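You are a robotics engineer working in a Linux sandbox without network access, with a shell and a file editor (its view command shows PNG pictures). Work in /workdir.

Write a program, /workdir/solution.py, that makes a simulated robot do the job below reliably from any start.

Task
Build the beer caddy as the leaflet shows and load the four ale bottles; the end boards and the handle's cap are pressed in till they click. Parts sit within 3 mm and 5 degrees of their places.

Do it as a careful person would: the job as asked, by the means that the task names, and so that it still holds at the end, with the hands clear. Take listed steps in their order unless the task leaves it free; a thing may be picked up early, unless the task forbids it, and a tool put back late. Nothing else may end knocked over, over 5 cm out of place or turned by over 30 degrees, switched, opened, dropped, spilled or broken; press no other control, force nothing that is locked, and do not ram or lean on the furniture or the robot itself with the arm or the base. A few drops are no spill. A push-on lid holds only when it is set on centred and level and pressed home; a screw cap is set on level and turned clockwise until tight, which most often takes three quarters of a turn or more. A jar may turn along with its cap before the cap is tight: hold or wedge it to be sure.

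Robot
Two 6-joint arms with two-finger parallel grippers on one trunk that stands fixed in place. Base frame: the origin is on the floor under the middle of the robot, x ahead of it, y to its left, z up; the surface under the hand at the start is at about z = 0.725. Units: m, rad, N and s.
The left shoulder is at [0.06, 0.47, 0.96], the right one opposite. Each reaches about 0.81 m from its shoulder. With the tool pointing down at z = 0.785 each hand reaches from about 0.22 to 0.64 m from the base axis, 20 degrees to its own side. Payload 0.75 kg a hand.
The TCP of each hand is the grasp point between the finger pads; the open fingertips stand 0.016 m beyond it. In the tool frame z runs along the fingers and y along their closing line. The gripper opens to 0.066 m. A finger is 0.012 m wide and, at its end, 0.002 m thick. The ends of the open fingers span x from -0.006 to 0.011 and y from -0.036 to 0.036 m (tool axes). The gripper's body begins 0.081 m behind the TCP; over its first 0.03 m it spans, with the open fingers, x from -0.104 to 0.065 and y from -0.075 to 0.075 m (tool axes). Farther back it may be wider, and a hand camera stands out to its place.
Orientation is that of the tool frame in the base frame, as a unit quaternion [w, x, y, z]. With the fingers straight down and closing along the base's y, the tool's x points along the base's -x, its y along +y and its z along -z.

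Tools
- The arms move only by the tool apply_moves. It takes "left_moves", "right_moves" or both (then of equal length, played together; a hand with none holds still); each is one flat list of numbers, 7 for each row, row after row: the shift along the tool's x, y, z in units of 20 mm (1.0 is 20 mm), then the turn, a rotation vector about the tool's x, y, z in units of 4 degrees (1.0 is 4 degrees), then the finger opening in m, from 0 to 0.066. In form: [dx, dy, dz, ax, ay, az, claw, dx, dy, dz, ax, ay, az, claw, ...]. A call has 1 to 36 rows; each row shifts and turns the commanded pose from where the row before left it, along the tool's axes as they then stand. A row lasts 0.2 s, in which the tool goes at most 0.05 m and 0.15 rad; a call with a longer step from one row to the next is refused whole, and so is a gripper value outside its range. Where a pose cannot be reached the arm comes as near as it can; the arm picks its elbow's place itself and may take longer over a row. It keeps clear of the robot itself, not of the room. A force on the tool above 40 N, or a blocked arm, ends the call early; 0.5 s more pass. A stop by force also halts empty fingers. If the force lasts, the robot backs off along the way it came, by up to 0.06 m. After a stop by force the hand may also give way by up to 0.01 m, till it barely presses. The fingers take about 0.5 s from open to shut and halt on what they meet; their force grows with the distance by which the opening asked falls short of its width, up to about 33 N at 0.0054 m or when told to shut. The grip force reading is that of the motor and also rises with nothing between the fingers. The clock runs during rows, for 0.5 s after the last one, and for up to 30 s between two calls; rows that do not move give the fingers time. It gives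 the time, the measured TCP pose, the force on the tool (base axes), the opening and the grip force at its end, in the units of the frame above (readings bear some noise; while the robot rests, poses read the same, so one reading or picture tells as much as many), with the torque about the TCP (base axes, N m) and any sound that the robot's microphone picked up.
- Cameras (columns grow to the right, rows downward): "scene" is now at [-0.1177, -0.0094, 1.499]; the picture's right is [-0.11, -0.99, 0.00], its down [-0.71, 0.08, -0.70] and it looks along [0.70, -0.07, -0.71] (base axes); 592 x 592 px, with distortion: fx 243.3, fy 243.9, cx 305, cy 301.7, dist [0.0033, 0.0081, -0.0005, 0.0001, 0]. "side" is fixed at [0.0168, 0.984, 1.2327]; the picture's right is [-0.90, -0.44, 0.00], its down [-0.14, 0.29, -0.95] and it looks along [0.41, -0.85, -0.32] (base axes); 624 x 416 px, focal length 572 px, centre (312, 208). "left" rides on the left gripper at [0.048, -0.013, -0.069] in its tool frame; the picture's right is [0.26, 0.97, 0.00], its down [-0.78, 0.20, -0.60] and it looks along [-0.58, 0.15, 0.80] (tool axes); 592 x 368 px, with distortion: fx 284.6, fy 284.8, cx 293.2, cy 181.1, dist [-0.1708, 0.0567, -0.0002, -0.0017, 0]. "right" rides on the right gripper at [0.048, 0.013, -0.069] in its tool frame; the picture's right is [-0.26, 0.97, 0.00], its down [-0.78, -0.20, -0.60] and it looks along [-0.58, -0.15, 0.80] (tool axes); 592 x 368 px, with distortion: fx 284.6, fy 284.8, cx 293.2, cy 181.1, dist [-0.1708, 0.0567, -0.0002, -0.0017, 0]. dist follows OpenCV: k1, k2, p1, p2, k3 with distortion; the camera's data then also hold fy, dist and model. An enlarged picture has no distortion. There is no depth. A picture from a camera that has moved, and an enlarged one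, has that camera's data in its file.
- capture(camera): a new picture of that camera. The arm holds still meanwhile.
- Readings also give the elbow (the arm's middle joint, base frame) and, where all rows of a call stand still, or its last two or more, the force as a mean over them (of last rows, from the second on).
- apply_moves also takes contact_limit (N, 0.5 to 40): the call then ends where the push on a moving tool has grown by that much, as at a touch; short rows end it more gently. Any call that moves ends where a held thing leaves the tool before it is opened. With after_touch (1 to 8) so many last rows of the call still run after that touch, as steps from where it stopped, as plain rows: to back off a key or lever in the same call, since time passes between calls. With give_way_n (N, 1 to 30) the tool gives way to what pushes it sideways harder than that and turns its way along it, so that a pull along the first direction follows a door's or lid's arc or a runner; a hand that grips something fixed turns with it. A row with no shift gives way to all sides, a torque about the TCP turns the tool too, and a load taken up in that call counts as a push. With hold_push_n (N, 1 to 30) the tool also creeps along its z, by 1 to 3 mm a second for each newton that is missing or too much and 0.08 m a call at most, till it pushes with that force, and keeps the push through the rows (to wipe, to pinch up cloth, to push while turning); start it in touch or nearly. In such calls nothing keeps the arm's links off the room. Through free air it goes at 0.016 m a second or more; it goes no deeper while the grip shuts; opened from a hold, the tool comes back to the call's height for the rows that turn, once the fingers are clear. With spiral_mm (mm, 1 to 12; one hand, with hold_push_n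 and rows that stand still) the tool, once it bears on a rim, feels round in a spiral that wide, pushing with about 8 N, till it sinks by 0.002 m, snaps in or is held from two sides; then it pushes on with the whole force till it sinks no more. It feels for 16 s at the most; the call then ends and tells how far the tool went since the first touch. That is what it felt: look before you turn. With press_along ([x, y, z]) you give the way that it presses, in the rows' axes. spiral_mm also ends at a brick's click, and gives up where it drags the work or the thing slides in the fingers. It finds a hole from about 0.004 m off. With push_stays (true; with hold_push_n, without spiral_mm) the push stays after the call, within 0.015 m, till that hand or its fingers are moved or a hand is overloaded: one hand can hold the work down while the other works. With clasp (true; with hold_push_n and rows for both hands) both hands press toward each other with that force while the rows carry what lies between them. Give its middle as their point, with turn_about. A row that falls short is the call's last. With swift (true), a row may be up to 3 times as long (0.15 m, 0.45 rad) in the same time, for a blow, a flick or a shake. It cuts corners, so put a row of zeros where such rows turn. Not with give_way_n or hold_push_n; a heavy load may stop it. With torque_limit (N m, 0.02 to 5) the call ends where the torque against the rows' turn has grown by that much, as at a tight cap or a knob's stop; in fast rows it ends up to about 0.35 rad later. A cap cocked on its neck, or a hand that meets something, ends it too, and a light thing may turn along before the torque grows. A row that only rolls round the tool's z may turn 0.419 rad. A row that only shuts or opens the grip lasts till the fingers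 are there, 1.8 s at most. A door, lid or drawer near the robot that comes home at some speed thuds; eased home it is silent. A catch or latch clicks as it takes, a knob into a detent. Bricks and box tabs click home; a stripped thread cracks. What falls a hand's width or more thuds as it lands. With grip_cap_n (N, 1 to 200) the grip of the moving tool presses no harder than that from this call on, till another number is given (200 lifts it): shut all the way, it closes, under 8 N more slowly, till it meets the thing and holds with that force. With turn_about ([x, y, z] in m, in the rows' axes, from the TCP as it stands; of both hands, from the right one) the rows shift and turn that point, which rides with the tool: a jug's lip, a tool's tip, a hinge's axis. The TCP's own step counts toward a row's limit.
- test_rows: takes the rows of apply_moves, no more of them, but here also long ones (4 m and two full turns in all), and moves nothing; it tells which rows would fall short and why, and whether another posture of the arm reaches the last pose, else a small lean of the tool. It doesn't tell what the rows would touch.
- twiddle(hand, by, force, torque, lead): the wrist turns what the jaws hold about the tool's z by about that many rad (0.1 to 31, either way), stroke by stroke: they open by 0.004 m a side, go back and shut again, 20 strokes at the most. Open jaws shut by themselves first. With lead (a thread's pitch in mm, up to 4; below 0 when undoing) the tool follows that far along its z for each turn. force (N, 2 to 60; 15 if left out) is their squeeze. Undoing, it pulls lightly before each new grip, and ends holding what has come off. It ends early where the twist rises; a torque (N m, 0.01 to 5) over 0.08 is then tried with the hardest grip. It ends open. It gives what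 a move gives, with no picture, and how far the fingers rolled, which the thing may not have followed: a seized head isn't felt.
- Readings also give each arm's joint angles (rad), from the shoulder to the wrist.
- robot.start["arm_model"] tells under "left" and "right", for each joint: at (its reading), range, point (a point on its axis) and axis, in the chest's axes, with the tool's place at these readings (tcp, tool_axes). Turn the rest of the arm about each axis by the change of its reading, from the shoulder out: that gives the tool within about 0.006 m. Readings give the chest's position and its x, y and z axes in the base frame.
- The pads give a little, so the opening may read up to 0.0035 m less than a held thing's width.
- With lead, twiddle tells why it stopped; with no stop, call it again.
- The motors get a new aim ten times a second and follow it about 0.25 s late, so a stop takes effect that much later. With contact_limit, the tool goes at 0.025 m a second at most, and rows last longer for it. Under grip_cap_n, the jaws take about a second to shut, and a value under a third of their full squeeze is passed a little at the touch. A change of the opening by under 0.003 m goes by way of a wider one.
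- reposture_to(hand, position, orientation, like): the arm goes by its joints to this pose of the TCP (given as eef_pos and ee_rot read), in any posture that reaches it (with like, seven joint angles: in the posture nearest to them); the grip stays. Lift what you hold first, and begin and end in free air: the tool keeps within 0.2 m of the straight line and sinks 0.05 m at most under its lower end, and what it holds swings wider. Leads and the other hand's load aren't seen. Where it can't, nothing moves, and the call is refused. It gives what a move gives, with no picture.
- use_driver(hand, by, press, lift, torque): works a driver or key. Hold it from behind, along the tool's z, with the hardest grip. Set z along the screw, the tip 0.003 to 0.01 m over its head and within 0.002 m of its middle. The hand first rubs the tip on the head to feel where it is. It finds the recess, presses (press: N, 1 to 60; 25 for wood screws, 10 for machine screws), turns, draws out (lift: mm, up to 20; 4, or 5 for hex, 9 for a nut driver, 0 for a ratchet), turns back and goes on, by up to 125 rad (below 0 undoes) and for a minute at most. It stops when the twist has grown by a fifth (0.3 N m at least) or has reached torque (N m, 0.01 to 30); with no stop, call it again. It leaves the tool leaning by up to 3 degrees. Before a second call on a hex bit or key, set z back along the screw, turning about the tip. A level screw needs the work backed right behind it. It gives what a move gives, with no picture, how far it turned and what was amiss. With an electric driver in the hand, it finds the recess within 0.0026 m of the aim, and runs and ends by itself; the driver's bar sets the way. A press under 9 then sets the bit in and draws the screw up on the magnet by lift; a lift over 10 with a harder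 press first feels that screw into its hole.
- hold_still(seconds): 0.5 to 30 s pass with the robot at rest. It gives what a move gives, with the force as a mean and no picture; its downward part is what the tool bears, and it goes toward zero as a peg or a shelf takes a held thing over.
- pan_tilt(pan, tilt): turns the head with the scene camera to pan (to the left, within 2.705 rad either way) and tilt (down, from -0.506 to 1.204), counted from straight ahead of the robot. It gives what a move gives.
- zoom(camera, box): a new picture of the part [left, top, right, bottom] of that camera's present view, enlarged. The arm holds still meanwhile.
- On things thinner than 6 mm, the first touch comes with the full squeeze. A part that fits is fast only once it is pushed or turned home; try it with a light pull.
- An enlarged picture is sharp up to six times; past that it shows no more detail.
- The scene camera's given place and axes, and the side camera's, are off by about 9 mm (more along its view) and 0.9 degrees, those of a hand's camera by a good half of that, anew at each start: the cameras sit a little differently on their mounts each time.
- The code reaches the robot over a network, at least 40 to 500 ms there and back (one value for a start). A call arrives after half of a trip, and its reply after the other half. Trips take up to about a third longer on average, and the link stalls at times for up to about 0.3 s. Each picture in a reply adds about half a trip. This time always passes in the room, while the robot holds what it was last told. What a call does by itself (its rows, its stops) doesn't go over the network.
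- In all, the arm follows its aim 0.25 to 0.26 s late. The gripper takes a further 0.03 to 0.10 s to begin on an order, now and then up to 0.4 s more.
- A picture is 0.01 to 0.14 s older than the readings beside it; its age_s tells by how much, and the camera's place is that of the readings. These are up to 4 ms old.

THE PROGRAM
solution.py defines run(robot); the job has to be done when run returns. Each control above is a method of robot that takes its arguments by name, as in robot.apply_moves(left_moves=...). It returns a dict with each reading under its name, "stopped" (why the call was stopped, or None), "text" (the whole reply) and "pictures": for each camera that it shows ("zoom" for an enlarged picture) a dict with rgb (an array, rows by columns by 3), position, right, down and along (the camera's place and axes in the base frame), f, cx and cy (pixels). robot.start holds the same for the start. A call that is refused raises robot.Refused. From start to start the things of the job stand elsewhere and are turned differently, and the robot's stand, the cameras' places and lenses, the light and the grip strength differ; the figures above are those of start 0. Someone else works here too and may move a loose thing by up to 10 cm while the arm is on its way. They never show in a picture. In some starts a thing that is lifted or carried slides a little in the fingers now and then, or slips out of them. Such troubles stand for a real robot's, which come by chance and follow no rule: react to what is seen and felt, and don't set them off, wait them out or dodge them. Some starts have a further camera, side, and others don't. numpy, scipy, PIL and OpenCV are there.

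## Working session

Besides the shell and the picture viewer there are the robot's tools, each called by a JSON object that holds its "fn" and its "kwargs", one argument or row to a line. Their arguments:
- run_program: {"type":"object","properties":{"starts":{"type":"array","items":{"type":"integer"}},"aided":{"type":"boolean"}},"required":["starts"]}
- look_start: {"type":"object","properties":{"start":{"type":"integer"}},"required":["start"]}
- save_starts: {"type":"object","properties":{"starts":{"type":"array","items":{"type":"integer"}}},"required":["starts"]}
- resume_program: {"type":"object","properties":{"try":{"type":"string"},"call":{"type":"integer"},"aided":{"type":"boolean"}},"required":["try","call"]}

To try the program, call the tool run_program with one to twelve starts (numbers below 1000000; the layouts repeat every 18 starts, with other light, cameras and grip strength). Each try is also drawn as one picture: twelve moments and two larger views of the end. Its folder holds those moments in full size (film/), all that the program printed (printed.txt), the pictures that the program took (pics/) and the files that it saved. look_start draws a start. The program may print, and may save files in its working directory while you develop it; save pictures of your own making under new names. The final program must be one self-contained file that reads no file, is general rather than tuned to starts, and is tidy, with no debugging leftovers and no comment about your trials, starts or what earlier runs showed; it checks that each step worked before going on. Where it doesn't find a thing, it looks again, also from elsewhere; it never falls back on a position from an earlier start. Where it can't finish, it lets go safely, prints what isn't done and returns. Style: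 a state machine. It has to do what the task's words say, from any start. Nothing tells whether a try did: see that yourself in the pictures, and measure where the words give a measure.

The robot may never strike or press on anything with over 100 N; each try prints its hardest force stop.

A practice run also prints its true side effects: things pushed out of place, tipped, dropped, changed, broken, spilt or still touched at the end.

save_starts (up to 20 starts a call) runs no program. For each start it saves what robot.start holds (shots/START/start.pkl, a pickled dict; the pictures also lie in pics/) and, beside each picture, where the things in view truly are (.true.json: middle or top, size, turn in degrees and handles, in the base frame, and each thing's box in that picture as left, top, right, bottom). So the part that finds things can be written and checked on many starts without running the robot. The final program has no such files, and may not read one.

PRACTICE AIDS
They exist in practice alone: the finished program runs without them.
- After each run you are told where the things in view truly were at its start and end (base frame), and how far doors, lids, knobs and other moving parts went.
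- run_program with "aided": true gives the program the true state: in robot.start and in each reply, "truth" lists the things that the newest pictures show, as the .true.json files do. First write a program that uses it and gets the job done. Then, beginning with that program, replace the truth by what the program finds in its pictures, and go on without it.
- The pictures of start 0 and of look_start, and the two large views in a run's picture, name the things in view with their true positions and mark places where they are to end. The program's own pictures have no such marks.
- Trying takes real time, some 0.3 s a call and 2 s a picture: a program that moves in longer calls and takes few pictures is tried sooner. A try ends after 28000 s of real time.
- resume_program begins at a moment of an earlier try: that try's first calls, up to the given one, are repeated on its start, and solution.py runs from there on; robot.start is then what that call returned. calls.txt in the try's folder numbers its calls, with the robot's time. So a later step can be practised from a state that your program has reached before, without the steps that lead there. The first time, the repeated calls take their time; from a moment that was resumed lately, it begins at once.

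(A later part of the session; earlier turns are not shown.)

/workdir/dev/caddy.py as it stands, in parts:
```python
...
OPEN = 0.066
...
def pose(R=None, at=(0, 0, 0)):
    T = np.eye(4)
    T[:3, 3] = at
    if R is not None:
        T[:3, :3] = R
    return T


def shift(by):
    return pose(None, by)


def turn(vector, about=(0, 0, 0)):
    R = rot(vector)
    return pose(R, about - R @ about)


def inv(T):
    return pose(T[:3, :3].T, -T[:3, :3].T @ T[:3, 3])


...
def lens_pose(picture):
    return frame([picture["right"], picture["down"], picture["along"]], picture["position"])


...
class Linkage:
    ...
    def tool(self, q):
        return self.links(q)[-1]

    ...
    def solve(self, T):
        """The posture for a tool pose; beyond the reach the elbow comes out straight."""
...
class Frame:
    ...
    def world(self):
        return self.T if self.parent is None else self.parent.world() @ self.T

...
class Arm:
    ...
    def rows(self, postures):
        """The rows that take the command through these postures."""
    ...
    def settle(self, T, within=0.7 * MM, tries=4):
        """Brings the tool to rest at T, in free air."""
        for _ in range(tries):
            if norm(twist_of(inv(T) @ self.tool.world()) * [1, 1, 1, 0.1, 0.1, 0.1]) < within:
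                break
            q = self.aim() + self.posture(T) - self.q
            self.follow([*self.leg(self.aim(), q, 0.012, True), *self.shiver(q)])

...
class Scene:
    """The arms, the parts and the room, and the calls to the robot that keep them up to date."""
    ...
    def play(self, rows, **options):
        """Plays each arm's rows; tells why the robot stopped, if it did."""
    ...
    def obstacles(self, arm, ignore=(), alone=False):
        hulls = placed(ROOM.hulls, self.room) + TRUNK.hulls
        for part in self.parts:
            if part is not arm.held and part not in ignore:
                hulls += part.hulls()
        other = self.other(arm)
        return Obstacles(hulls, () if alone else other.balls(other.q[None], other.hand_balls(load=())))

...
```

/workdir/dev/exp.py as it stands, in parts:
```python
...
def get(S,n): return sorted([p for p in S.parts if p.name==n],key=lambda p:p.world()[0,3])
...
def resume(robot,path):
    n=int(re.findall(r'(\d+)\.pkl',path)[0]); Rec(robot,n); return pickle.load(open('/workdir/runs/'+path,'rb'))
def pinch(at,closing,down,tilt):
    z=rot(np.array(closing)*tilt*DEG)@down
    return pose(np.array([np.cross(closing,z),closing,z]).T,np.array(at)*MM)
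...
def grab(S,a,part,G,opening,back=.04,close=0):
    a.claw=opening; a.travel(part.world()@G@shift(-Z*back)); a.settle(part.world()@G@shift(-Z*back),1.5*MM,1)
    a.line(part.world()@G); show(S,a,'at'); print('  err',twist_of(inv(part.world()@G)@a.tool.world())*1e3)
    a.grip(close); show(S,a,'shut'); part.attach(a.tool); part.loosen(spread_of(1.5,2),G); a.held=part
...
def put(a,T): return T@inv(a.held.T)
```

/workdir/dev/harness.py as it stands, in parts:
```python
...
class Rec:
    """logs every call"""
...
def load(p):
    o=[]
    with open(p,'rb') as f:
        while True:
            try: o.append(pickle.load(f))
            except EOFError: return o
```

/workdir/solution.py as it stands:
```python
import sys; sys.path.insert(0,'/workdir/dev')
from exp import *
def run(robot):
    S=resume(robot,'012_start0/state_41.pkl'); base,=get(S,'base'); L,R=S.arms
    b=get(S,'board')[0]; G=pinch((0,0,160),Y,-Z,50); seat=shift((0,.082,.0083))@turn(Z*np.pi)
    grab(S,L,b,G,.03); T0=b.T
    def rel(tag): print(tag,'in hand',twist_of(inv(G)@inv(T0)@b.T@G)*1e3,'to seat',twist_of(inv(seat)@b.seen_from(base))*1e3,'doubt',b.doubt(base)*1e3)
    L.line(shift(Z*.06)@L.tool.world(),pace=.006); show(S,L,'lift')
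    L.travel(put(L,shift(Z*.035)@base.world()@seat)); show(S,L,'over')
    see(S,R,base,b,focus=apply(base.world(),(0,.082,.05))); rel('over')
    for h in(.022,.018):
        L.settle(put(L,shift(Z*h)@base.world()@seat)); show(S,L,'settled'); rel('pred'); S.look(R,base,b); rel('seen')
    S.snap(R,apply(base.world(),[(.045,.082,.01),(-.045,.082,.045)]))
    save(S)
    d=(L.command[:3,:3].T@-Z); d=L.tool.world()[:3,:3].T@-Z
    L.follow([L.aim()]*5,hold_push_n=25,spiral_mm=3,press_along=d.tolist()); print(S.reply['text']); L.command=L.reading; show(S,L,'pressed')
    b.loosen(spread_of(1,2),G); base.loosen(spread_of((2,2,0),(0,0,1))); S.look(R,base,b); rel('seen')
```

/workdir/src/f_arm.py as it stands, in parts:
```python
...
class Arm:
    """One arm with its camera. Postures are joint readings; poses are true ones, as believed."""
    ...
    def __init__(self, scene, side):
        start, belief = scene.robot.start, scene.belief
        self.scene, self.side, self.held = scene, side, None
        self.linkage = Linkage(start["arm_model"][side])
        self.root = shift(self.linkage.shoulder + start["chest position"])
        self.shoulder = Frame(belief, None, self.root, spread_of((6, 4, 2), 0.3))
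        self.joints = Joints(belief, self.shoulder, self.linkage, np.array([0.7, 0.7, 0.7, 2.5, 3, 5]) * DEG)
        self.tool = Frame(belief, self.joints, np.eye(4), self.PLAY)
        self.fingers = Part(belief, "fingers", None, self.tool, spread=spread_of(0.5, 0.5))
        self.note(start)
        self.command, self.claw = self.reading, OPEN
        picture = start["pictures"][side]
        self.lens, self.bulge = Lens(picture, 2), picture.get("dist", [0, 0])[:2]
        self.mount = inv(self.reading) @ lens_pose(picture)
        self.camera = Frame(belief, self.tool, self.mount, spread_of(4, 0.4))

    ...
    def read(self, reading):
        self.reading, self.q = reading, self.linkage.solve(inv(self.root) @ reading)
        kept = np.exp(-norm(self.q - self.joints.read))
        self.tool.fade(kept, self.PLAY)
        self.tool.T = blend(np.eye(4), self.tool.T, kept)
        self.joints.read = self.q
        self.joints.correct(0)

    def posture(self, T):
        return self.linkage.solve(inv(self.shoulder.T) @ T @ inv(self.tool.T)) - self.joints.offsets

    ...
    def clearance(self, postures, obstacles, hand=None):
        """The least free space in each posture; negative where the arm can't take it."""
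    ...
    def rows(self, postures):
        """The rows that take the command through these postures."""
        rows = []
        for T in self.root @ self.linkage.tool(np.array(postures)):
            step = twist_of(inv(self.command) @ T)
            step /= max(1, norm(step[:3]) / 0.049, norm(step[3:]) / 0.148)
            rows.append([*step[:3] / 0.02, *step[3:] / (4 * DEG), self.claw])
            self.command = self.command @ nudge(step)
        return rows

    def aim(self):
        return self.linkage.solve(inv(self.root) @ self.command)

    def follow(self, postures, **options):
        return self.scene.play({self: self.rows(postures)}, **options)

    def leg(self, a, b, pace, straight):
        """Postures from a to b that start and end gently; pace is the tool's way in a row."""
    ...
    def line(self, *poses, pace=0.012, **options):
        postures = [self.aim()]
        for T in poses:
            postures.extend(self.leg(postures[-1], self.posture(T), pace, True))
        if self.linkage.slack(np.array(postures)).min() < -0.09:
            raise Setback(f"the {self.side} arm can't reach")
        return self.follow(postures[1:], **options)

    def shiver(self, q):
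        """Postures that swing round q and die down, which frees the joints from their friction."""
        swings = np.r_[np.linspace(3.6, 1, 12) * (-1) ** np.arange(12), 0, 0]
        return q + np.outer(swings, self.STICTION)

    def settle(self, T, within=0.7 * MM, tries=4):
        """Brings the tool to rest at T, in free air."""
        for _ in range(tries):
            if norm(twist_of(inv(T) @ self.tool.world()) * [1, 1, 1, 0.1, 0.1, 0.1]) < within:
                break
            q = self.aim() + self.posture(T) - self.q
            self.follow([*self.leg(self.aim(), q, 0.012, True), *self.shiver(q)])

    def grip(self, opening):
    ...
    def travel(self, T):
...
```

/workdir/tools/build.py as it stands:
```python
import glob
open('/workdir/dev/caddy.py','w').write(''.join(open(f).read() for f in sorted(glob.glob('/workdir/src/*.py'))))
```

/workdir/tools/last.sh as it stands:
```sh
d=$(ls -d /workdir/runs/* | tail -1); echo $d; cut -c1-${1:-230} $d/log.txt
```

View /workdir/pics/k.png

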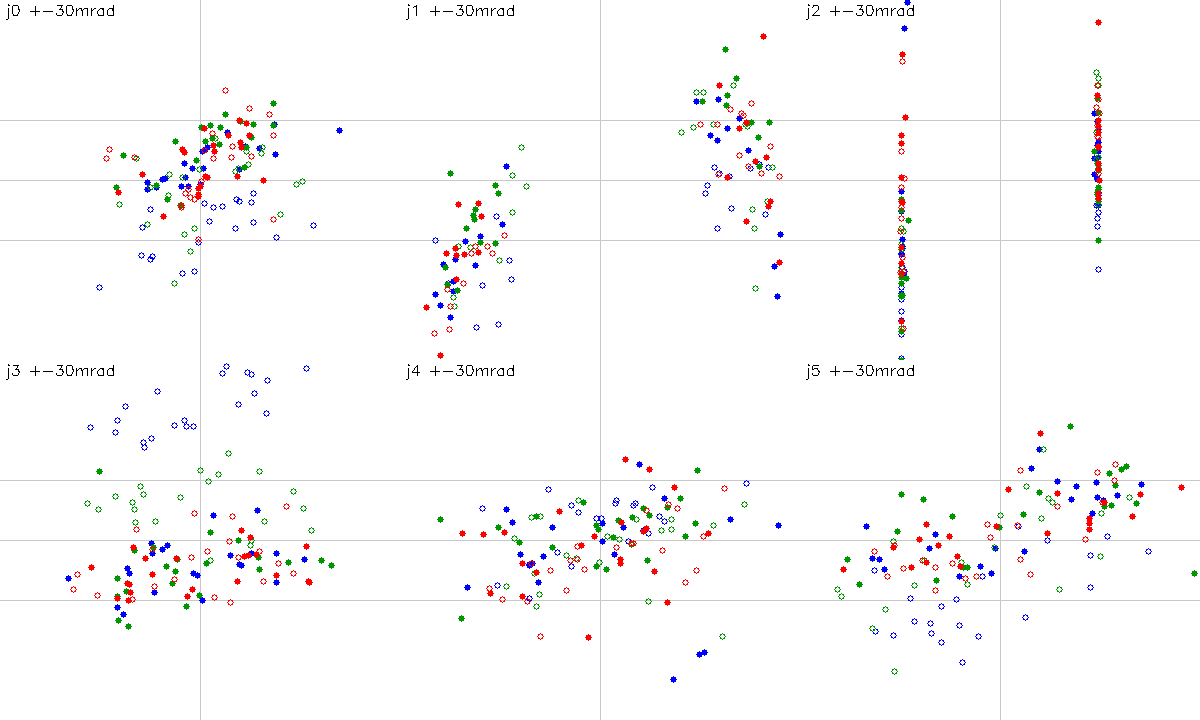

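```bash
cd /workdir && python3 - <<'EOF'
s=open('src/f_arm.py').read()
s=s.replace("self.command, self.claw = self.reading, OPEN","self.command, self.lead, self.claw = self.reading, np.zeros(6), OPEN")
s=s.replace("self.linkage.tool(np.array(postures)):","self.linkage.tool(np.array(postures) + self.lead):")
s=s.replace("return self.linkage.solve(inv(self.root) @ self.command)","return self.linkage.solve(inv(self.root) @ self.command) - self.lead")
s=s.replace('''            q = self.aim() + self.posture(T) - self.q
            self.follow([*self.leg(self.aim(), q, 0.012, True), *self.shiver(q)])
''','''            q = self.posture(T)
            self.follow([*self.leg(self.aim(), q, 0.012, True), *self.shiver(q)])
            self.lead += q - self.q
''')
open('src/f_arm.py','w').write(s)
EOF
python3 tools/build.py; cat >> dev/exp.py <<'EOF'
class Fake:
    Refused=KeyError
    def __init__(s): s.start={}; s.S=None; s.t=0
    def apply_moves(s,**k):
        s.t+=max(len(v) for n,v in k.items() if 'moves' in n)/35+1
        r=dict(stopped=None,text='',time_s=round(s.t,1))
        for a in s.S.arms:
            x,y,z,w=Rotation.from_matrix(a.command[:3,:3]).as_quat(); p=a.side
            r.update({p+'_ee_rot':[w,x,y,z],p+'_eef_pos':a.command[:3,3].copy(),p+'_gripper_width':max(a.claw,.012),p+'_ft_force':[0,0,0],p+'_wrist_torque':[0,0,0],p+'_grasp_force':0})
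        return r
Arm.lead=np.zeros(6)
EOF
cat > dev/t3.py <<'EOF'
from exp import *
os.chdir('/tmp/t'); F=Fake(); S=F.S=resume(F,'012_start0/state_41.pkl'); sys.stdout=sys.__stdout__
base,=get(S,'base'); L,R=S.arms
b=get(S,'board')[0]; G=pinch((0,0,160),Y,-Z,50); seat=shift((0,.082,.0083))@turn(Z*np.pi)
grab(S,L,b,G,.03); L.line(shift(Z*.06)@L.tool.world(),pace=.006)
T=put(L,shift(Z*.035)@base.world()@seat); print(L.q,L.posture(T)); q=L.leg(L.q,L.posture(T),.04,True); print(np.c_[q,L.clearance(q,S.obstacles(L))*1e3])
t=time.time(); L.travel(T); print(time.time()-t)
EOF
python3 dev/t3.py
```

```text
at t 6.8 call 43 tcp [547.29 195.62 892.8 ] F [0 0 0] M [0, 0, 0] w 30.0 gf 0 cmd-read [ 0.  0.  0.  0. -0.  0.]
  err [ 0.    0.   -0.02  0.01 -0.   -0.01]
shut t 8.6 call 44 tcp [547.29 195.62 892.8 ] F [0 0 0] M [0, 0, 0] w 12.0 gf 0 cmd-read [ 0.  0.  0.  0. -0.  0.]
[0.23 0.56 1.35 1.   1.12 1.43] [ 1.12  0.47  1.59 -0.98  0.9  -1.44]
[[    0.23     0.54     1.38     1.01     1.09     1.44    20.31]
 [    0.25     0.51     1.44     1.02     1.03     1.45    23.35]
 [    0.28     0.47     1.51     1.05     0.94     1.48    17.94]
 [    0.31     0.43     1.58     1.07     0.85     1.51    15.34]
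 [    0.34     0.4      1.64     1.1      0.76     1.54    13.85]
 [    0.38     0.37     1.7      1.12     0.67     1.58    12.38]
 [    0.42     0.34     1.75     1.13     0.58     1.62    10.92]
 [    0.46     0.31     1.79     1.14     0.49     1.68     9.46]
 [    0.5      0.3      1.82     1.14     0.4      1.75     7.93]
 [    0.55     0.28     1.85     1.1      0.31     1.85     6.23]
 [    0.6      0.27     1.87     1.       0.22     2.02 -1000.  ]
 [    0.65     0.26     1.89     0.74     0.15     2.36 -1000.  ]
 [    0.7      0.26     1.89     0.08     0.1      3.09 -1000.  ]
 [    0.75     0.26     1.89    -0.64     0.14    -2.4  -1000.  ]
 [    0.8      0.27     1.88    -0.94     0.21    -2.03 -1000.  ]
 [    0.85     0.28     1.87    -1.05     0.29    -1.85     1.13]
 [    0.89     0.3      1.85    -1.09     0.38    -1.74     0.73]
 [    0.94     0.32     1.82    -1.09     0.47    -1.66     0.56]
 [    0.98     0.34     1.79    -1.08     0.56    -1.6      7.37]
 [    1.02     0.37     1.75    -1.06     0.64    -1.55    14.29]
 [    1.06     0.4      1.7     -1.03     0.73    -1.51    13.98]
 [    1.09     0.43     1.65    -1.01     0.81    -1.47    19.54]
 [    1.11     0.46     1.61    -0.99     0.87    -1.45    21.77]
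 [    1.12     0.47     1.59    -0.98     0.9     -1.44    21.37]]Traceback (most recent call last):
  File "/workdir/dev/t3.py", line 7, in <module>
    t=time.time(); L.travel(T); print(time.time()-t)
                   ~~~~~~~~^^^
  File "/workdir/dev/caddy.py", line 997, in travel
    raise Setback(f"the {self.side} arm has no free way")
caddy.Setback: the left arm has no free way
```

```bash
cd /workdir && sed -i 's/pinch((0,0,160),Y,-Z,50)/pinch((0,0,160),-Y,-Z,-45)/' solution.py dev/t3.py && python3 dev/t3.py | tail -1
```

```text
0.07738065719604492
```

{"fn": "resume_program", "kwargs": {
  "try": "012_start0",
  "call": 41
}}

```text
start 0: the program ran to its end; ended at 172 s after 22 calls; force stops 0; side effects: caddy end is still touched; picture: runs/014_start0/film.png
truly, at the start (base frame, m): caddy base middle [0.505, -0.047, 0.736], turned -89.0 degrees; caddy slat middle [0.455, 0.195, 0.753], turned -89.0 degrees; caddy slat middle [0.5, 0.195, 0.753], turned -89.0 degrees; caddy handle middle [0.401, 0.188, 0.751], turned 1.0 degrees; ale bottle middle [0.435, -0.204, 0.828], turned -90.0 degrees; ale bottle middle [0.455, -0.314, 0.828], turned -164.0 degrees; ale bottle middle [0.539, -0.2, 0.828], turned -94.0 degrees; ale bottle middle [0.582, -0.294, 0.828], turned -174.0 degrees; caddy end board middle [0.547, 0.196, 0.837], turned 1.0 degrees; caddy end board middle [0.597, 0.196, 0.837], turned 1.0 degrees; handle end cap middle [0.367, -0.261, 0.734], turned 41.0 degrees; mill hopper middle [0.44, -0.425, 0.752], turned -90.0 degrees; mill spindle middle [0.565, -0.43, 0.791], turned -90.0 degrees; spindle rest middle [0.565, -0.43, 0.733], turned -90.0 degrees; parts rack middle [0.495, 0.195, 0.745], turned -89.0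 degrees; mill drawer middle [0.428, -0.52, 0.746], turned -90.0 degrees
truly, at the end (base frame, m): caddy base middle [0.412, -0.027, 0.736], turned -90.0 degrees; caddy slat middle [0.455, 0.195, 0.753], turned -89.0 degrees; caddy slat middle [0.5, 0.195, 0.753], turned -89.0 degrees; caddy handle middle [0.401, 0.188, 0.751], turned 1.0 degrees; ale bottle middle [0.435, -0.204, 0.828], turned -90.0 degrees; ale bottle middle [0.455, -0.314, 0.828], turned -164.0 degrees; ale bottle middle [0.539, -0.2, 0.828], turned -94.0 degrees; ale bottle middle [0.582, -0.294, 0.828], turned -174.0 degrees; caddy end board middle [0.415, 0.047, 0.851], turned 89.0 degrees; caddy end board middle [0.597, 0.196, 0.837], turned 1.0 degrees; handle end cap middle [0.367, -0.261, 0.734], turned 41.0 degrees; parts rack middle [0.495, 0.195, 0.745], turned -89.0 degrees; leaflet middle [0.726, -0.018, 0.83], turned -88.0 degrees; whole butter stick middle [0.39, 0.4, 0.747], turned -90.0 degrees; mill hopper middle [0.44, -0.425, 0.752], turned -90.0 degrees; mill spindle middle [0.565, -0.43, 0.791], turned -90.0 degrees
```

```bash
cd /workdir && sh tools/last.sh 400 | grep -v "^right_\|^chest"
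```

```text
/workdir/runs/014_start0
at t 97.9 call 44 tcp [548.02 197.8  900.21] F [-2.6 -0.4  1.2] M [0.06, 0.04, -0.01] w 30.0 gf 0.1 cmd-read [ 4.09 16.78 -4.33  1.93 -1.04 -0.55]
  err [ -3.71   0.75  -6.79 -10.05  -1.9    5.99]
shut t 99.6 call 45 tcp [548.51 197.55 899.72] F [-2.18  1.07  1.06] M [0.11, 0.15, 0.0] w 11.799999999999999 gf 33.2 cmd-read [ 3.64 15.86 -4.62  0.68  2.53  1.78]
lift t 103.1 call 46 tcp [547.6  198.81 948.14] F [-0.6  1.1 -3.2] M [-0.01, -0.03, -0.01] w 11.799999999999999 gf 32.5 cmd-read [  0.04 -19.66   0.27   9.22  -4.26  -2.21]
over t 114.9 call 48 tcp [414.98  55.95 947.04] F [ 0.42 -0.41 -0.82] M [0.06, 0.02, 0.02] w 11.799999999999999 gf 32.8 cmd-read [ 7.58 16.31  9.23  4.18  4.46  3.58]
   fit 50 base n 292 share 0.92 z 2.8 moved [-1.93 -2.   -1.92 -5.12  2.57  5.04] doubt [1.32 1.28 1.14 4.49 3.9  3.77]
   fit 50 board n 212 share 0.9 z 3.2 moved [-0.63 -2.82 -5.75 -4.72 11.81  0.6 ] doubt [ 5.98  6.    1.93 35.2  35.21 35.17]
over in hand [  3.58   1.62   2.65  -5.93 -11.96   3.31] to seat [-7.68  0.74 40.72 14.   26.01  1.5 ] doubt [0.14 0.22 0.19 3.05 1.89 2.79]
settled t 135.9 call 54 tcp [411.02  55.24 924.56] F [ 0.4  0.5 -1.7] M [-0.06, -0.02, -0.03] w 11.799999999999999 gf 33.6 cmd-read [-0.  0.  0.  0. -0.  0.]
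pred in hand [  3.58   1.62   2.65  -5.93 -11.96   3.31] to seat [-0.36 -0.98 20.22 -2.69  0.11 -1.81] doubt [0.29 0.34 0.3  3.1  1.97 2.84]
   fit 55 base n 233 share 0.85 z 1.6 moved [-0.09  0.13  0.09 -1.38  0.8  -0.32] doubt [0.15 0.17 0.2  1.85 1.4  1.1 ]
   fit 55 board n 231 share 0.92 z 2.0 moved [ 0.18  0.26 -0.42  1.2  -0.89  0.23] doubt [0.28 0.33 0.28 2.54 1.46 2.65]
seen in hand [  3.73   1.4    2.68  -6.32 -11.67   4.11] to seat [-0.14 -0.64 19.89 -3.13 -0.05 -1.3 ] doubt [0.11 0.16 0.15 2.21 1.39 1.72]
settled t 152.6 call 59 tcp [411.29  54.08 923.17] F [ 1.6 -1.1 -2.1] M [-0.01, 0.04, 0.02] w 11.799999999999999 gf 32.8 cmd-read [-0.  0. -0.  0. -0.  0.]
pred in hand [  3.73   1.4    2.68  -6.32 -11.67   4.11] to seat [-0.91  0.89 18.65 -0.3   2.71 -0.46] doubt [0.23 0.26 0.24 2.25 1.46 1.78]
   fit 60 base n 197 share 0.99 z 0.8 moved [-0.04 -0.07  0.06 -0.15  0.49  0.13] doubt [0.12 0.14 0.16 1.5  1.17 0.83]
   fit 60 board n 228 share 0.94 z 1.3 moved [-0.02  0.2   0.1   0.06 -0.65  0.41] doubt [0.22 0.25 0.22 1.73 0.95 1.62]
seen in hand [  3.68   1.32   2.69  -6.61 -11.43   4.12] to seat [-0.95  1.06 18.7  -0.36  2.58 -0.18] doubt [0.1  0.14 0.14 1.87 1.22 1.39]
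saved state at call 61 t 152.6 cpu 1
   !! call 62 t 171.5 None {'the left tool went since the first touch': [-0.0003, -0.002, -0.0014]}
time_s: 171.5
left_eef_pos: [0.4073, 0.0489, 0.9152]
left_ee_rot: [0.376, 0.0, 0.926, -0.033]
left_ft_force: [2.7, -3.9, 8.4]
left_mean force: [0.33, 0.48, 6.72]
left_wrist_torque: [-0.09, -0.03, 0.03]
left_gripper_width: 0.0118
left_grasp_force: 32.9
left_joint angles: [1.1, 0.487, 0.0, 1.566, -0.908, 0.85, 1.641]
left_elbow: [0.1481, 0.298, 1.1971]
left joints allow a turn about the tool's z of: [4.712, -1.396]
the left tool went since the first touch: [-0.0003, -0.002, -0.0014]
head pan, tilt: [-0.105, 0.796]
pressed t 171.5 call 62 tcp [414.04  48.66 917.13] F [0.33 0.48 6.72] M [-0.09, -0.03, 0.03] w 11.799999999999999 gf 32.9 cmd-read [ 1.51  9.02 -0.67  3.45  6.13 -1.87]
   fit 63 base n 159 share 0.96 z 0.4 moved [ 0.07 -0.14  0.04 -0.33  0.3  -0.21] doubt [ 2.    2.    0.14  1.32  1.05 17.47]
   fit 63 board n 212 share 0.92 z 1.9 moved [  6.83  -1.45   1.42  -5.75 -41.     2.21] doubt [ 5.68  5.68  1.05 34.94 34.92 34.94]
seen in hand [  3.01   1.77   1.62 -12.49  29.4    6.67] to seat [ -3.04   9.43  13.94  20.73  -0.77 -22.54] doubt [0.15 0.2  0.16 2.63 1.35 2.16]
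```

```bash
cd /workdir && ls runs/014_start0/pics | tr '\n' ' '; python3 - <<'EOF'
import cv2,glob,numpy as np
f=sorted(glob.glob('/workdir/runs/014_start0/pics/*.png'))
a=cv2.resize(cv2.imread(f[-2]),None,fx=2,fy=2,interpolation=cv2.INTER_CUBIC); a=(255*(a/255.)**.7).astype(np.uint8)
cv2.imwrite('/workdir/pics/m.png',np.vstack([cv2.imread('/workdir/runs/014_start0/ov/060.jpg'),a]))
EOF
```

```text
056_zoom.json 056_zoom.png 070_zoom.json 070_zoom.png 077_zoom.json 077_zoom.png 084_zoom.json 084_zoom.png 085_zoom.json 085_zoom.png 088_zoom.json 088_zoom.png 
```

View /workdir/pics/m.png

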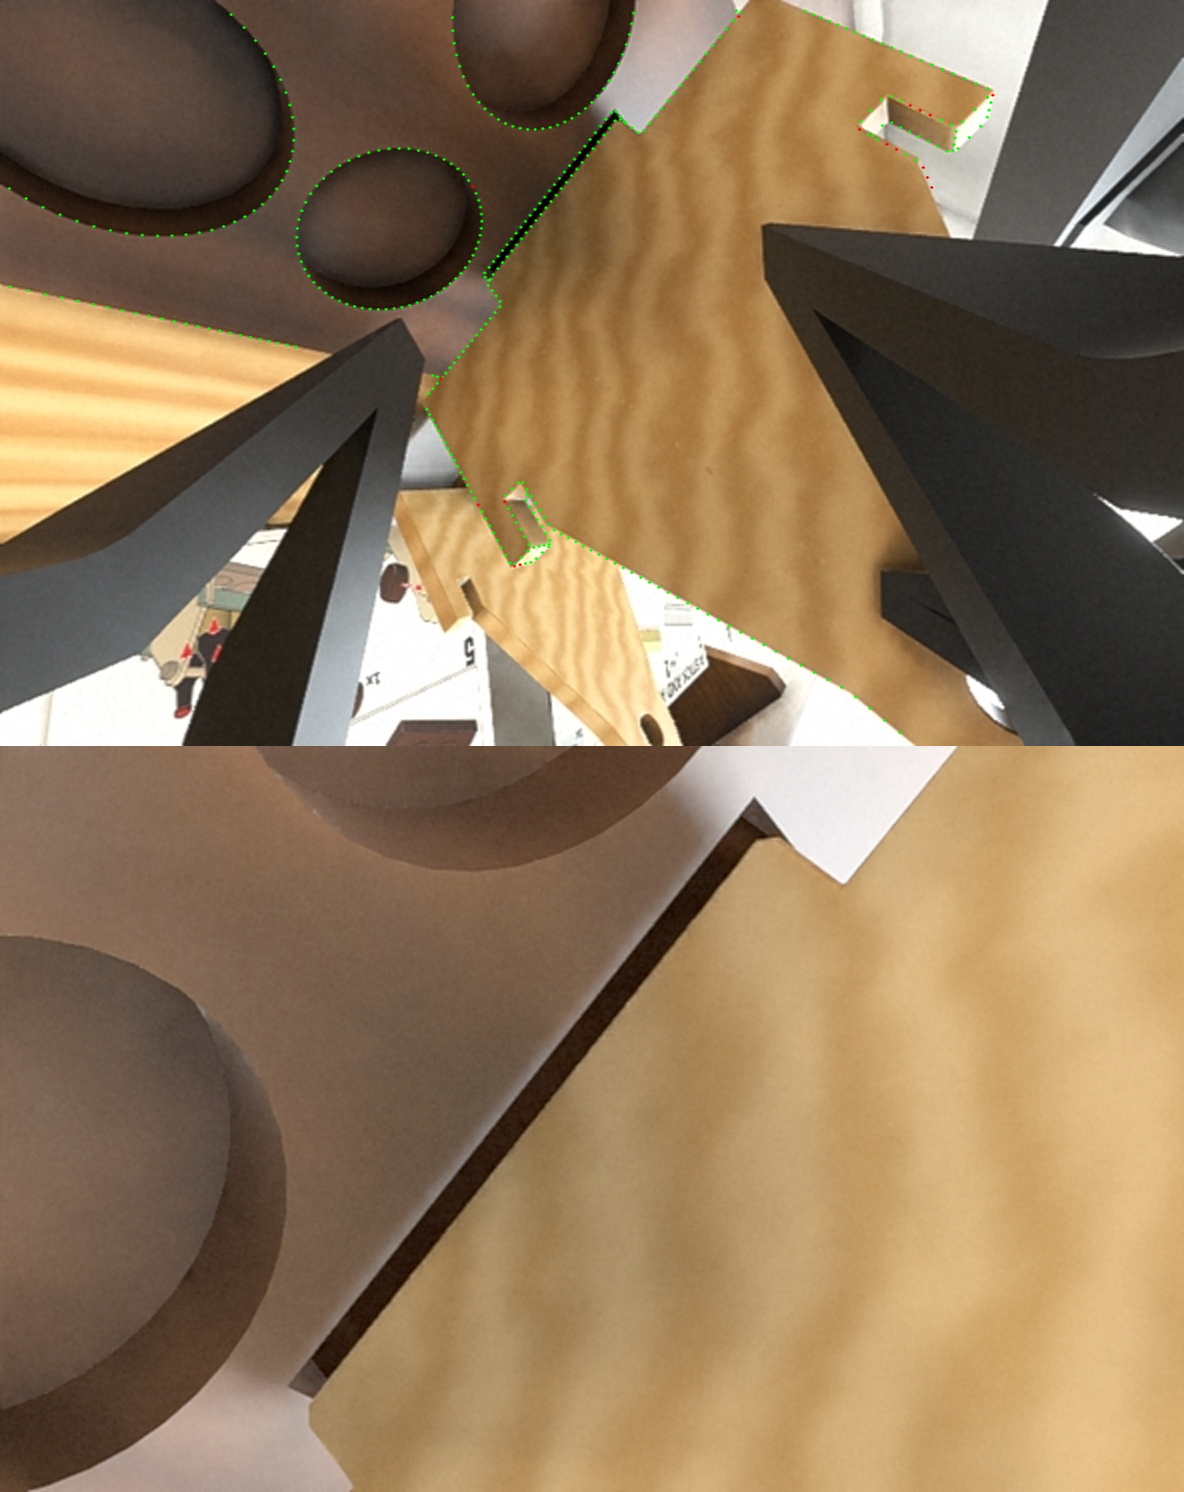

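```bash
cd /workdir && cat > solution.py <<'EOF'
import sys; sys.path.insert(0,'/workdir/dev')
from exp import *
def run(robot):
    S=resume(robot,'014_start0/state_61.pkl'); L,R=S.arms
    L.settle(shift(Z*.04)@L.tool.world(),tries=2); R.travel(pose(rot(Z*.6)@rot(Y*2.7),(.30,-.3,.98))); R.settle(R.tool.world(),0,2)
    q0={a:a.q.copy() for a in S.arms}; rs=np.random.default_rng(0); D=[]
    def go(seq):
        b={a:(a.aim(),a.q.copy()) for a in S.arms}; S.play({a:a.rows(seq[a]) for a in S.arms}); D.append([(b[a][0],b[a][1],np.array(seq[a]),a.q.copy(),Rec.cur.t) for a in S.arms])
    A=np.array([12,45,35,20,20,25])*1e-3
    for i in range(110):
        seq={}
        for a in S.arms:
            sg=np.sign(q0[a]-a.q+rs.normal(0,.002,6)); amp=sg*A*rs.uniform(.15,1,6)
            seq[a]=[a.q+amp,a.q] if i<45 else [a.q+amp*.7]*2+[a.q] if i<80 else [a.q+amp*.6]*2
        go(seq)
    pickle.dump(D,open('id.pkl','wb'))
EOF
```

```text
(no output)
```

{"fn": "resume_program", "kwargs": {
  "try": "014_start0",
  "call": 61
}}

```text
start 0: the program ran to its end; ended at 306 s after 115 calls; force stops 0; side effects: caddy end is still touched; picture: runs/015_start0/film.png
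truly, at the start (base frame, m): caddy base middle [0.505, -0.047, 0.736], turned -89.0 degrees; caddy slat middle [0.455, 0.195, 0.753], turned -89.0 degrees; caddy slat middle [0.5, 0.195, 0.753], turned -89.0 degrees; caddy handle middle [0.401, 0.188, 0.751], turned 1.0 degrees; ale bottle middle [0.435, -0.204, 0.828], turned -90.0 degrees; ale bottle middle [0.455, -0.314, 0.828], turned -164.0 degrees; ale bottle middle [0.539, -0.2, 0.828], turned -94.0 degrees; ale bottle middle [0.582, -0.294, 0.828], turned -174.0 degrees; caddy end board middle [0.547, 0.196, 0.837], turned 1.0 degrees; caddy end board middle [0.597, 0.196, 0.837], turned 1.0 degrees; handle end cap middle [0.367, -0.261, 0.734], turned 41.0 degrees; mill hopper middle [0.44, -0.425, 0.752], turned -90.0 degrees; mill spindle middle [0.565, -0.43, 0.791], turned -90.0 degrees; spindle rest middle [0.565, -0.43, 0.733], turned -90.0 degrees; parts rack middle [0.495, 0.195, 0.745], turned -89.0 degrees; mill drawer middle [0.428, -0.52, 0.746], turned -90.0 degrees
truly, at the end (base frame, m): caddy base middle [0.412, -0.027, 0.736], turned -90.0 degrees; caddy slat middle [0.455, 0.195, 0.753], turned -89.0 degrees; caddy slat middle [0.5, 0.195, 0.753], turned -89.0 degrees; caddy handle middle [0.401, 0.188, 0.751], turned 1.0 degrees; ale bottle middle [0.435, -0.204, 0.828], turned -90.0 degrees; ale bottle middle [0.455, -0.314, 0.828], turned -164.0 degrees; ale bottle middle [0.539, -0.2, 0.828], turned -94.0 degrees; ale bottle middle [0.582, -0.294, 0.828], turned -174.0 degrees; caddy end board middle [0.416, 0.053, 0.9], turned 91.0 degrees; caddy end board middle [0.597, 0.196, 0.837], turned 1.0 degrees; handle end cap middle [0.367, -0.261, 0.734], turned 41.0 degrees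; parts rack middle [0.495, 0.195, 0.745], turned -89.0 degrees; mill hopper middle [0.44, -0.425, 0.752], turned -90.0 degrees; leaflet middle [0.726, -0.018, 0.83], turned -88.0 degrees; mill drawer middle [0.428, -0.52, 0.746], turned -90.0 degrees; mill spindle middle [0.565, -0.43, 0.791], turned -90.0 degrees
```

```bash
cd /workdir; python3 - <<'EOF'
import pickle,numpy as np,cv2
D=pickle.load(open('runs/015_start0/id.pkl','rb'))
im=np.full((2,6,300,400,3),255,np.uint8); A=[12,45,35,20,20,25]
for s in(0,1):
  for j in range(6):
    I=im[s,j]; k=190/A[j]; I[150]=I[:,200]=150
    for v in range(-40,41,5):
        if abs(v*k)<200: I[:,int(200+v*k)]=225 if v else 150
        if abs(v*k)<150: I[int(150+v*k)]=225 if v else 150
    cv2.putText(I,'%s j%d'%('LR'[s],j),(5,15),0,.5,(0,0,0))
    for i,d in enumerate(D):
        c0,q0,seq,q1,t=d[s]; cv2.circle(I,(int(200+(seq[0]-q0)[j]*1e3*k),int(150-(q1-q0)[j]*1e3*k)),2,(255,0,0) if i<45 else (0,150,0) if i<80 else (0,0,255),-1)
im=im.reshape(4,3,300,400,3); cv2.imwrite('pics/k.png',np.vstack([np.hstack(r) for r in im])); print(np.diff([d[0][4] for d in D])[:10])
EOF
```

```text
[1.1 1.1 1.2 1.1 1.2 1.3 1.1 1.1 1.1 1.3]
```

View /workdir/pics/k.png

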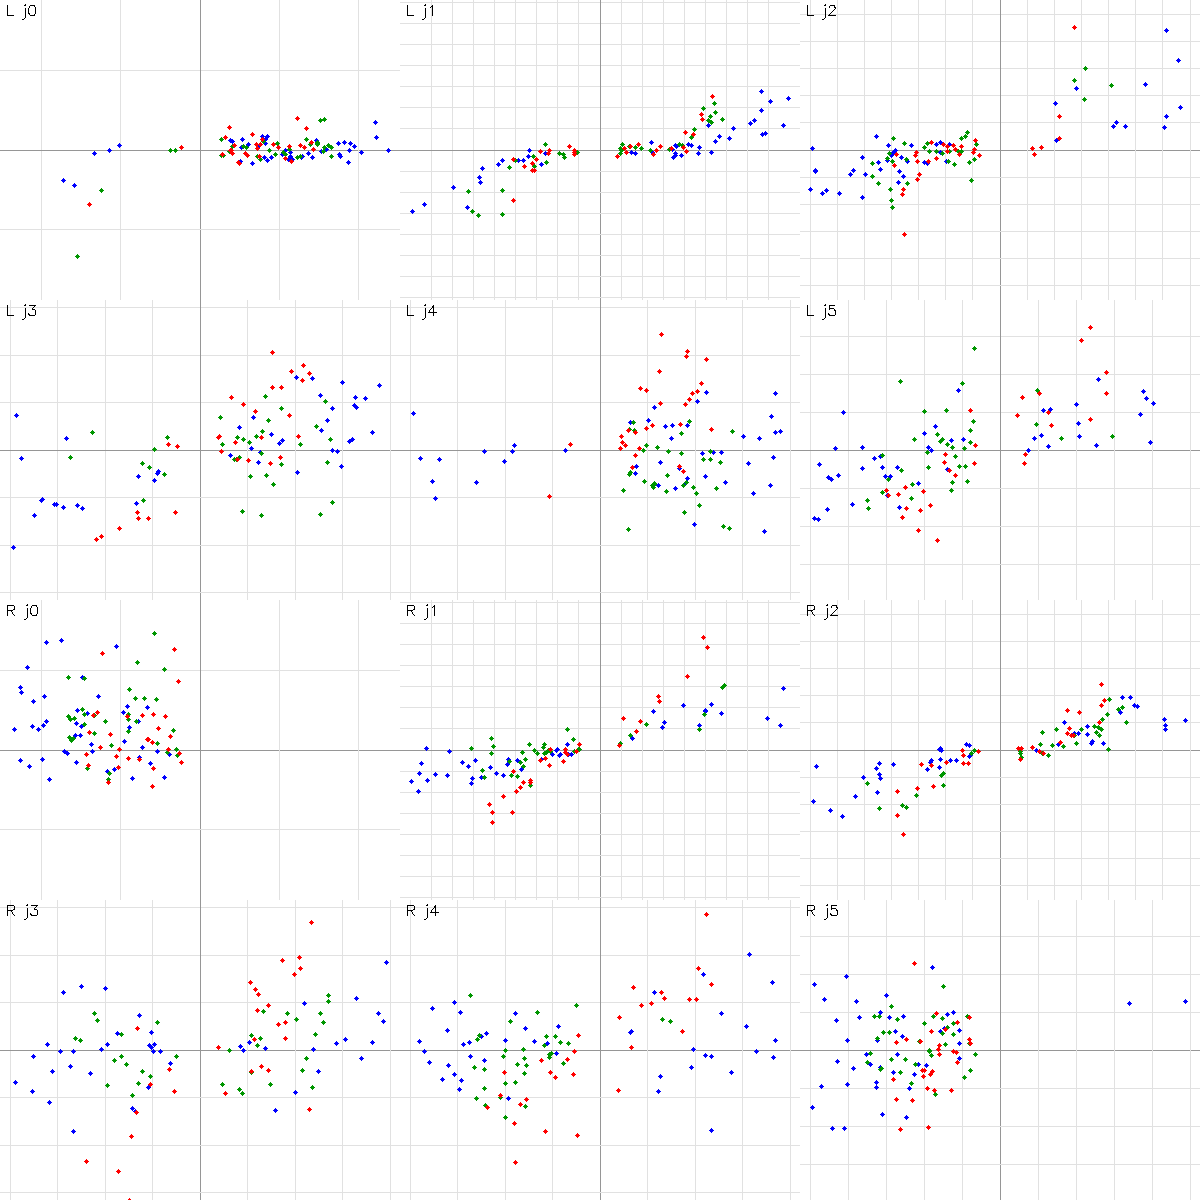

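```bash
cd /workdir && python3 - <<'EOF'
import pickle,numpy as np,cv2
D=pickle.load(open('runs/015_start0/id.pkl','rb'))
im=np.full((6,2,200,660,3),255,np.uint8)
for s in(0,1):
  for j in range(6):
    I=im[j,s]; q=np.array([d[s][3][j] for d in D])*1e3; c=np.array([d[s][2][-1][j] for d in D])*1e3; p=np.array([d[s][2][0][j] for d in D])*1e3
    lo,hi=min(q.min(),p.min()),max(q.max(),p.max()); y=lambda v:int(195-(v-lo)/(hi-lo)*190)
    cv2.putText(I,'%s j%d range %.0f'%('LR'[s],j,hi-lo),(5,15),0,.5,(0,0,0)); I[0]=0; I[y(D[0][s][1][j]*1e3)]=180
    for i in range(len(q)):
        cv2.circle(I,(6*i,y(q[i])),2,(0,0,255),-1); cv2.line(I,(6*i-3,y(c[i])),(6*i-3,y(p[i])),(255,0,0),1); cv2.circle(I,(6*i-3,y(c[i])),1,(255,0,0),-1)
cv2.imwrite('pics/k.png',np.vstack([np.hstack(r) for r in im]))
EOF
```

```text
(no output)
```

View /workdir/pics/k.png

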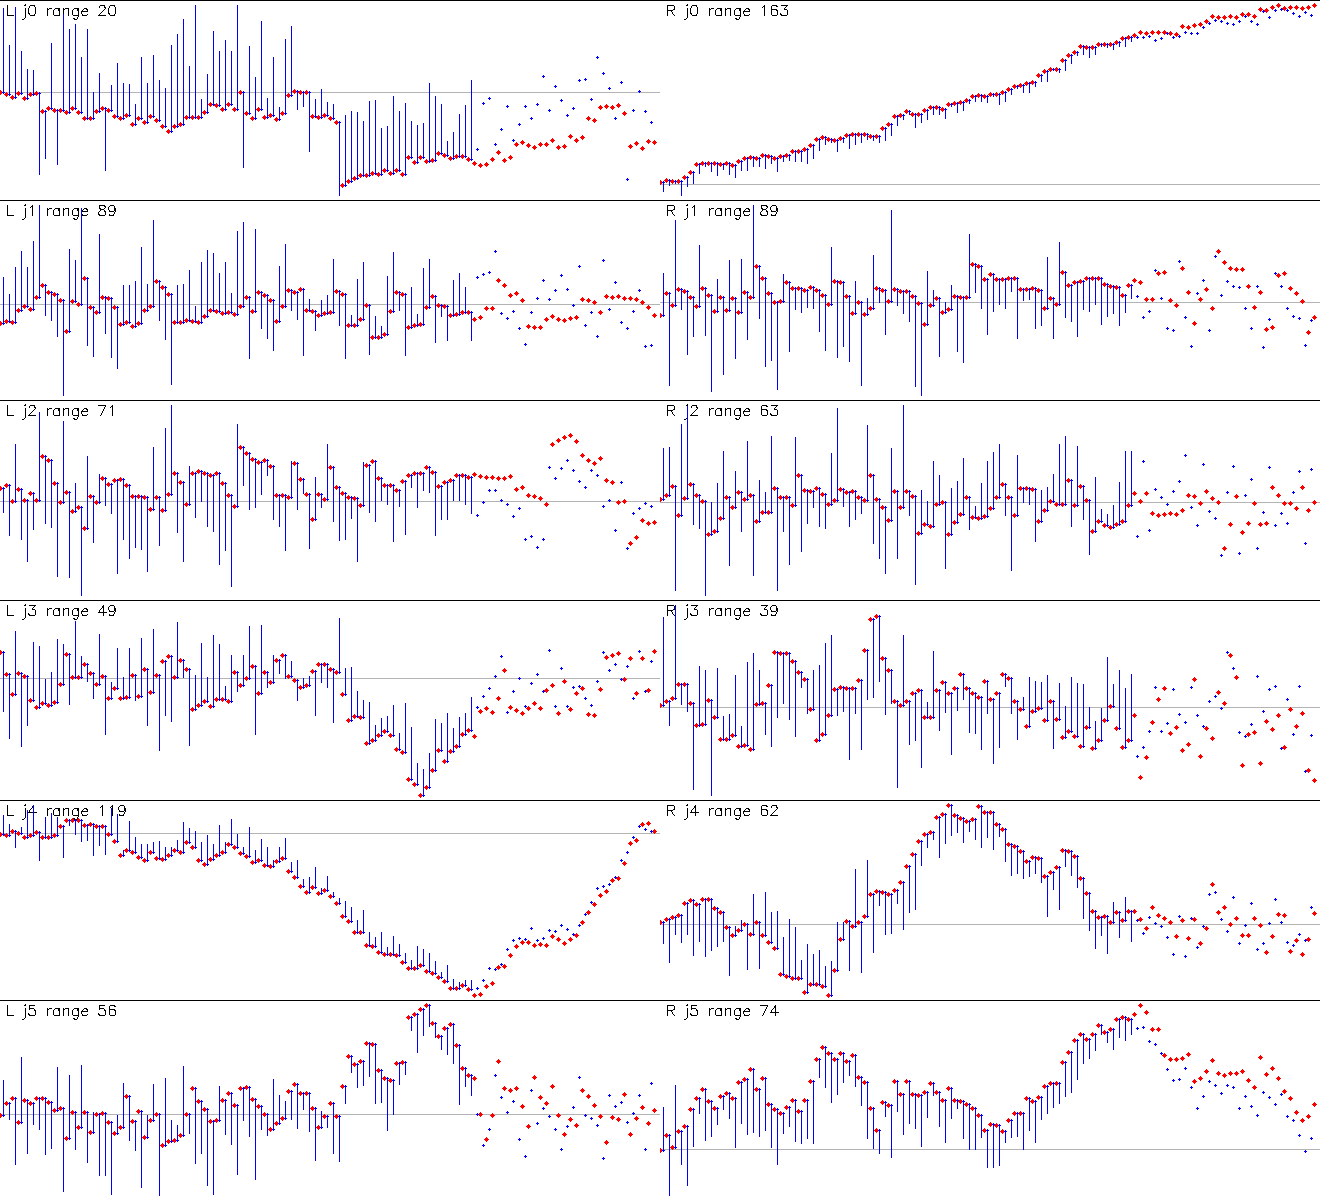

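```bash
cd /workdir/dev && python3 - <<'EOF'
from harness import *
np.set_printoptions(precision=1)
L=load(f'/workdir/runs/008_start7/log.pkl')
class R: start=L[0][2]
S=Scene(R); a=S.left; q0=None
for n,k,r in L[1:]:
    if n=='cmd': a.command=k['T']
    if n=='tag': tag=k
    if n=='zoom':
        a.read(lens_pose(r['pictures']['zoom'])@inv(a.mount))
        if q0 is None: q0=a.aim()
        print(tag,round((a.aim()-q0)[0]*1e3),(a.q-q0)*1e3*[1,1,-1,1,1,1])
EOF
```

```text
start 0 [ 0.2 -5.1 -4.4  8.7  7.1  0.6]
ramp 3 [ 0.3 -3.7 -3.8  8.2  3.8  0.6]
ramp 6 [-0.   4.8  6.1  8.2 12.5  0.6]
ramp 9 [ 4.7  7.4  7.8  8.7 13.8  3.2]
ramp 12 [ 6.1 13.3 14.1 15.9 19.9  5.4]
ramp 15 [10.5 15.  16.1 16.  21.1  7. ]
ramp 16 [12.5 14.9 15.6 16.  19.9  9. ]
ramp 17 [12.7 15.3 16.6 16.  20.2  9.2]
ramp 18 [13.1 15.6 17.1 15.9 19.8 10.4]
ramp 19 [13.5 19.1 20.  24.4 24.2 10.5]
ramp 20 [13.6 19.3 20.5 24.4 24.4 10.5]
ramp 17 [13.7 19.4 20.9 24.4 24.3 10.6]
ramp 14 [13.4 19.4 19.6 21.6 12.6 10.6]
ramp 11 [13.6 18.9 18.9 14.6 13.9 10.6]
ramp 8 [12.1 19.5 20.6 14.8 15.3  9.9]
ramp 5 [ 9.5 19.9 16.1  5.4  8.4  6.5]
ramp 2 [ 6.1 18.6 14.3  5.1  8.3  6.2]
ramp -1 [ 2.8 18.7 14.1  4.8  6.4  4.9]
ramp -4 [-1.6 19.2 12.7  5.4  5.6  0.1]
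ramp -7 [-5.3 13.9  2.8  4.4 -4.2 -8.4]
ramp -10 [-6.  12.9  1.1 -7.6 -5.7 -9.9]
ramp -11 [ -7.2  10.7   0.5  -7.6  -6.1 -10. ]
ramp -12 [ -8.6  10.4  -1.5  -7.5  -5.9 -10.1]
ramp -13 [ -8.7   9.9  -1.9  -7.5  -6.1 -10.2]
wait -13 [ -9.1   7.9  -3.4  -8.   -6.6 -10. ]
wait -13 [ -9.5   7.   -3.6  -8.   -6.5 -10.2]
dither4 0 [-1.3  8.9  1.7  0.8  5.   0. ]
dither4 0 [ 0.4 12.2  5.1  0.8  0.9  0.8]
dither4 0 [-2.8  9.6  1.6 -0.2  2.9 -0.9]
dither3 0 [-3.   9.4  3.6  4.   3.  -0.4]
dither3 0 [-0.4 10.3  2.5  2.7 -0.7  1.7]
dither3 0 [-2.3  9.6  1.5 -0.5 -1.2  2.1]
dither2 0 [-2.7  9.  -2.9  2.6 -2.6 -2.7]
dither2 0 [-0.1 11.2  3.2  4.5  2.8  2.3]
dither2 0 [-0.6  8.4 -2.8  4.4  0.9  2.5]
j0 from 1 0 [-0.4  8.5 -2.2  3.6  4.5  2.7]
j0 from -1 0 [-2.6  7.8 -1.1  0.3  3.8  2.5]
j1 from 1 0 [-2.  23.5  0.7 -0.3  3.9  3.2]
j1 from -1 0 [-2.5 -2.4  2.3  2.3  5.3  2. ]
j2 from 1 0 [-2.1  0.6 -2.2  1.2  5.   2.7]
j2 from -1 0 [-2.3  1.1 11.8  0.9  3.9  2.1]
j3 from 1 0 [-1.9  1.2  9.1 10.   1.2  2.6]
j3 from -1 0 [-2.2  1.2  5.7  0.1  0.3  2.3]
j4 from 1 0 [-2.3  1.6  5.7  4.8  8.3  1.9]
j4 from -1 0 [-2.1  1.6  4.4  5.1  1.7  1.8]
j5 from 1 0 [-2.1  1.4  3.4  2.7 -1.8  5.2]
j5 from -1 0 [-2.3  2.   2.9  1.2 -0.  -5. ]
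```

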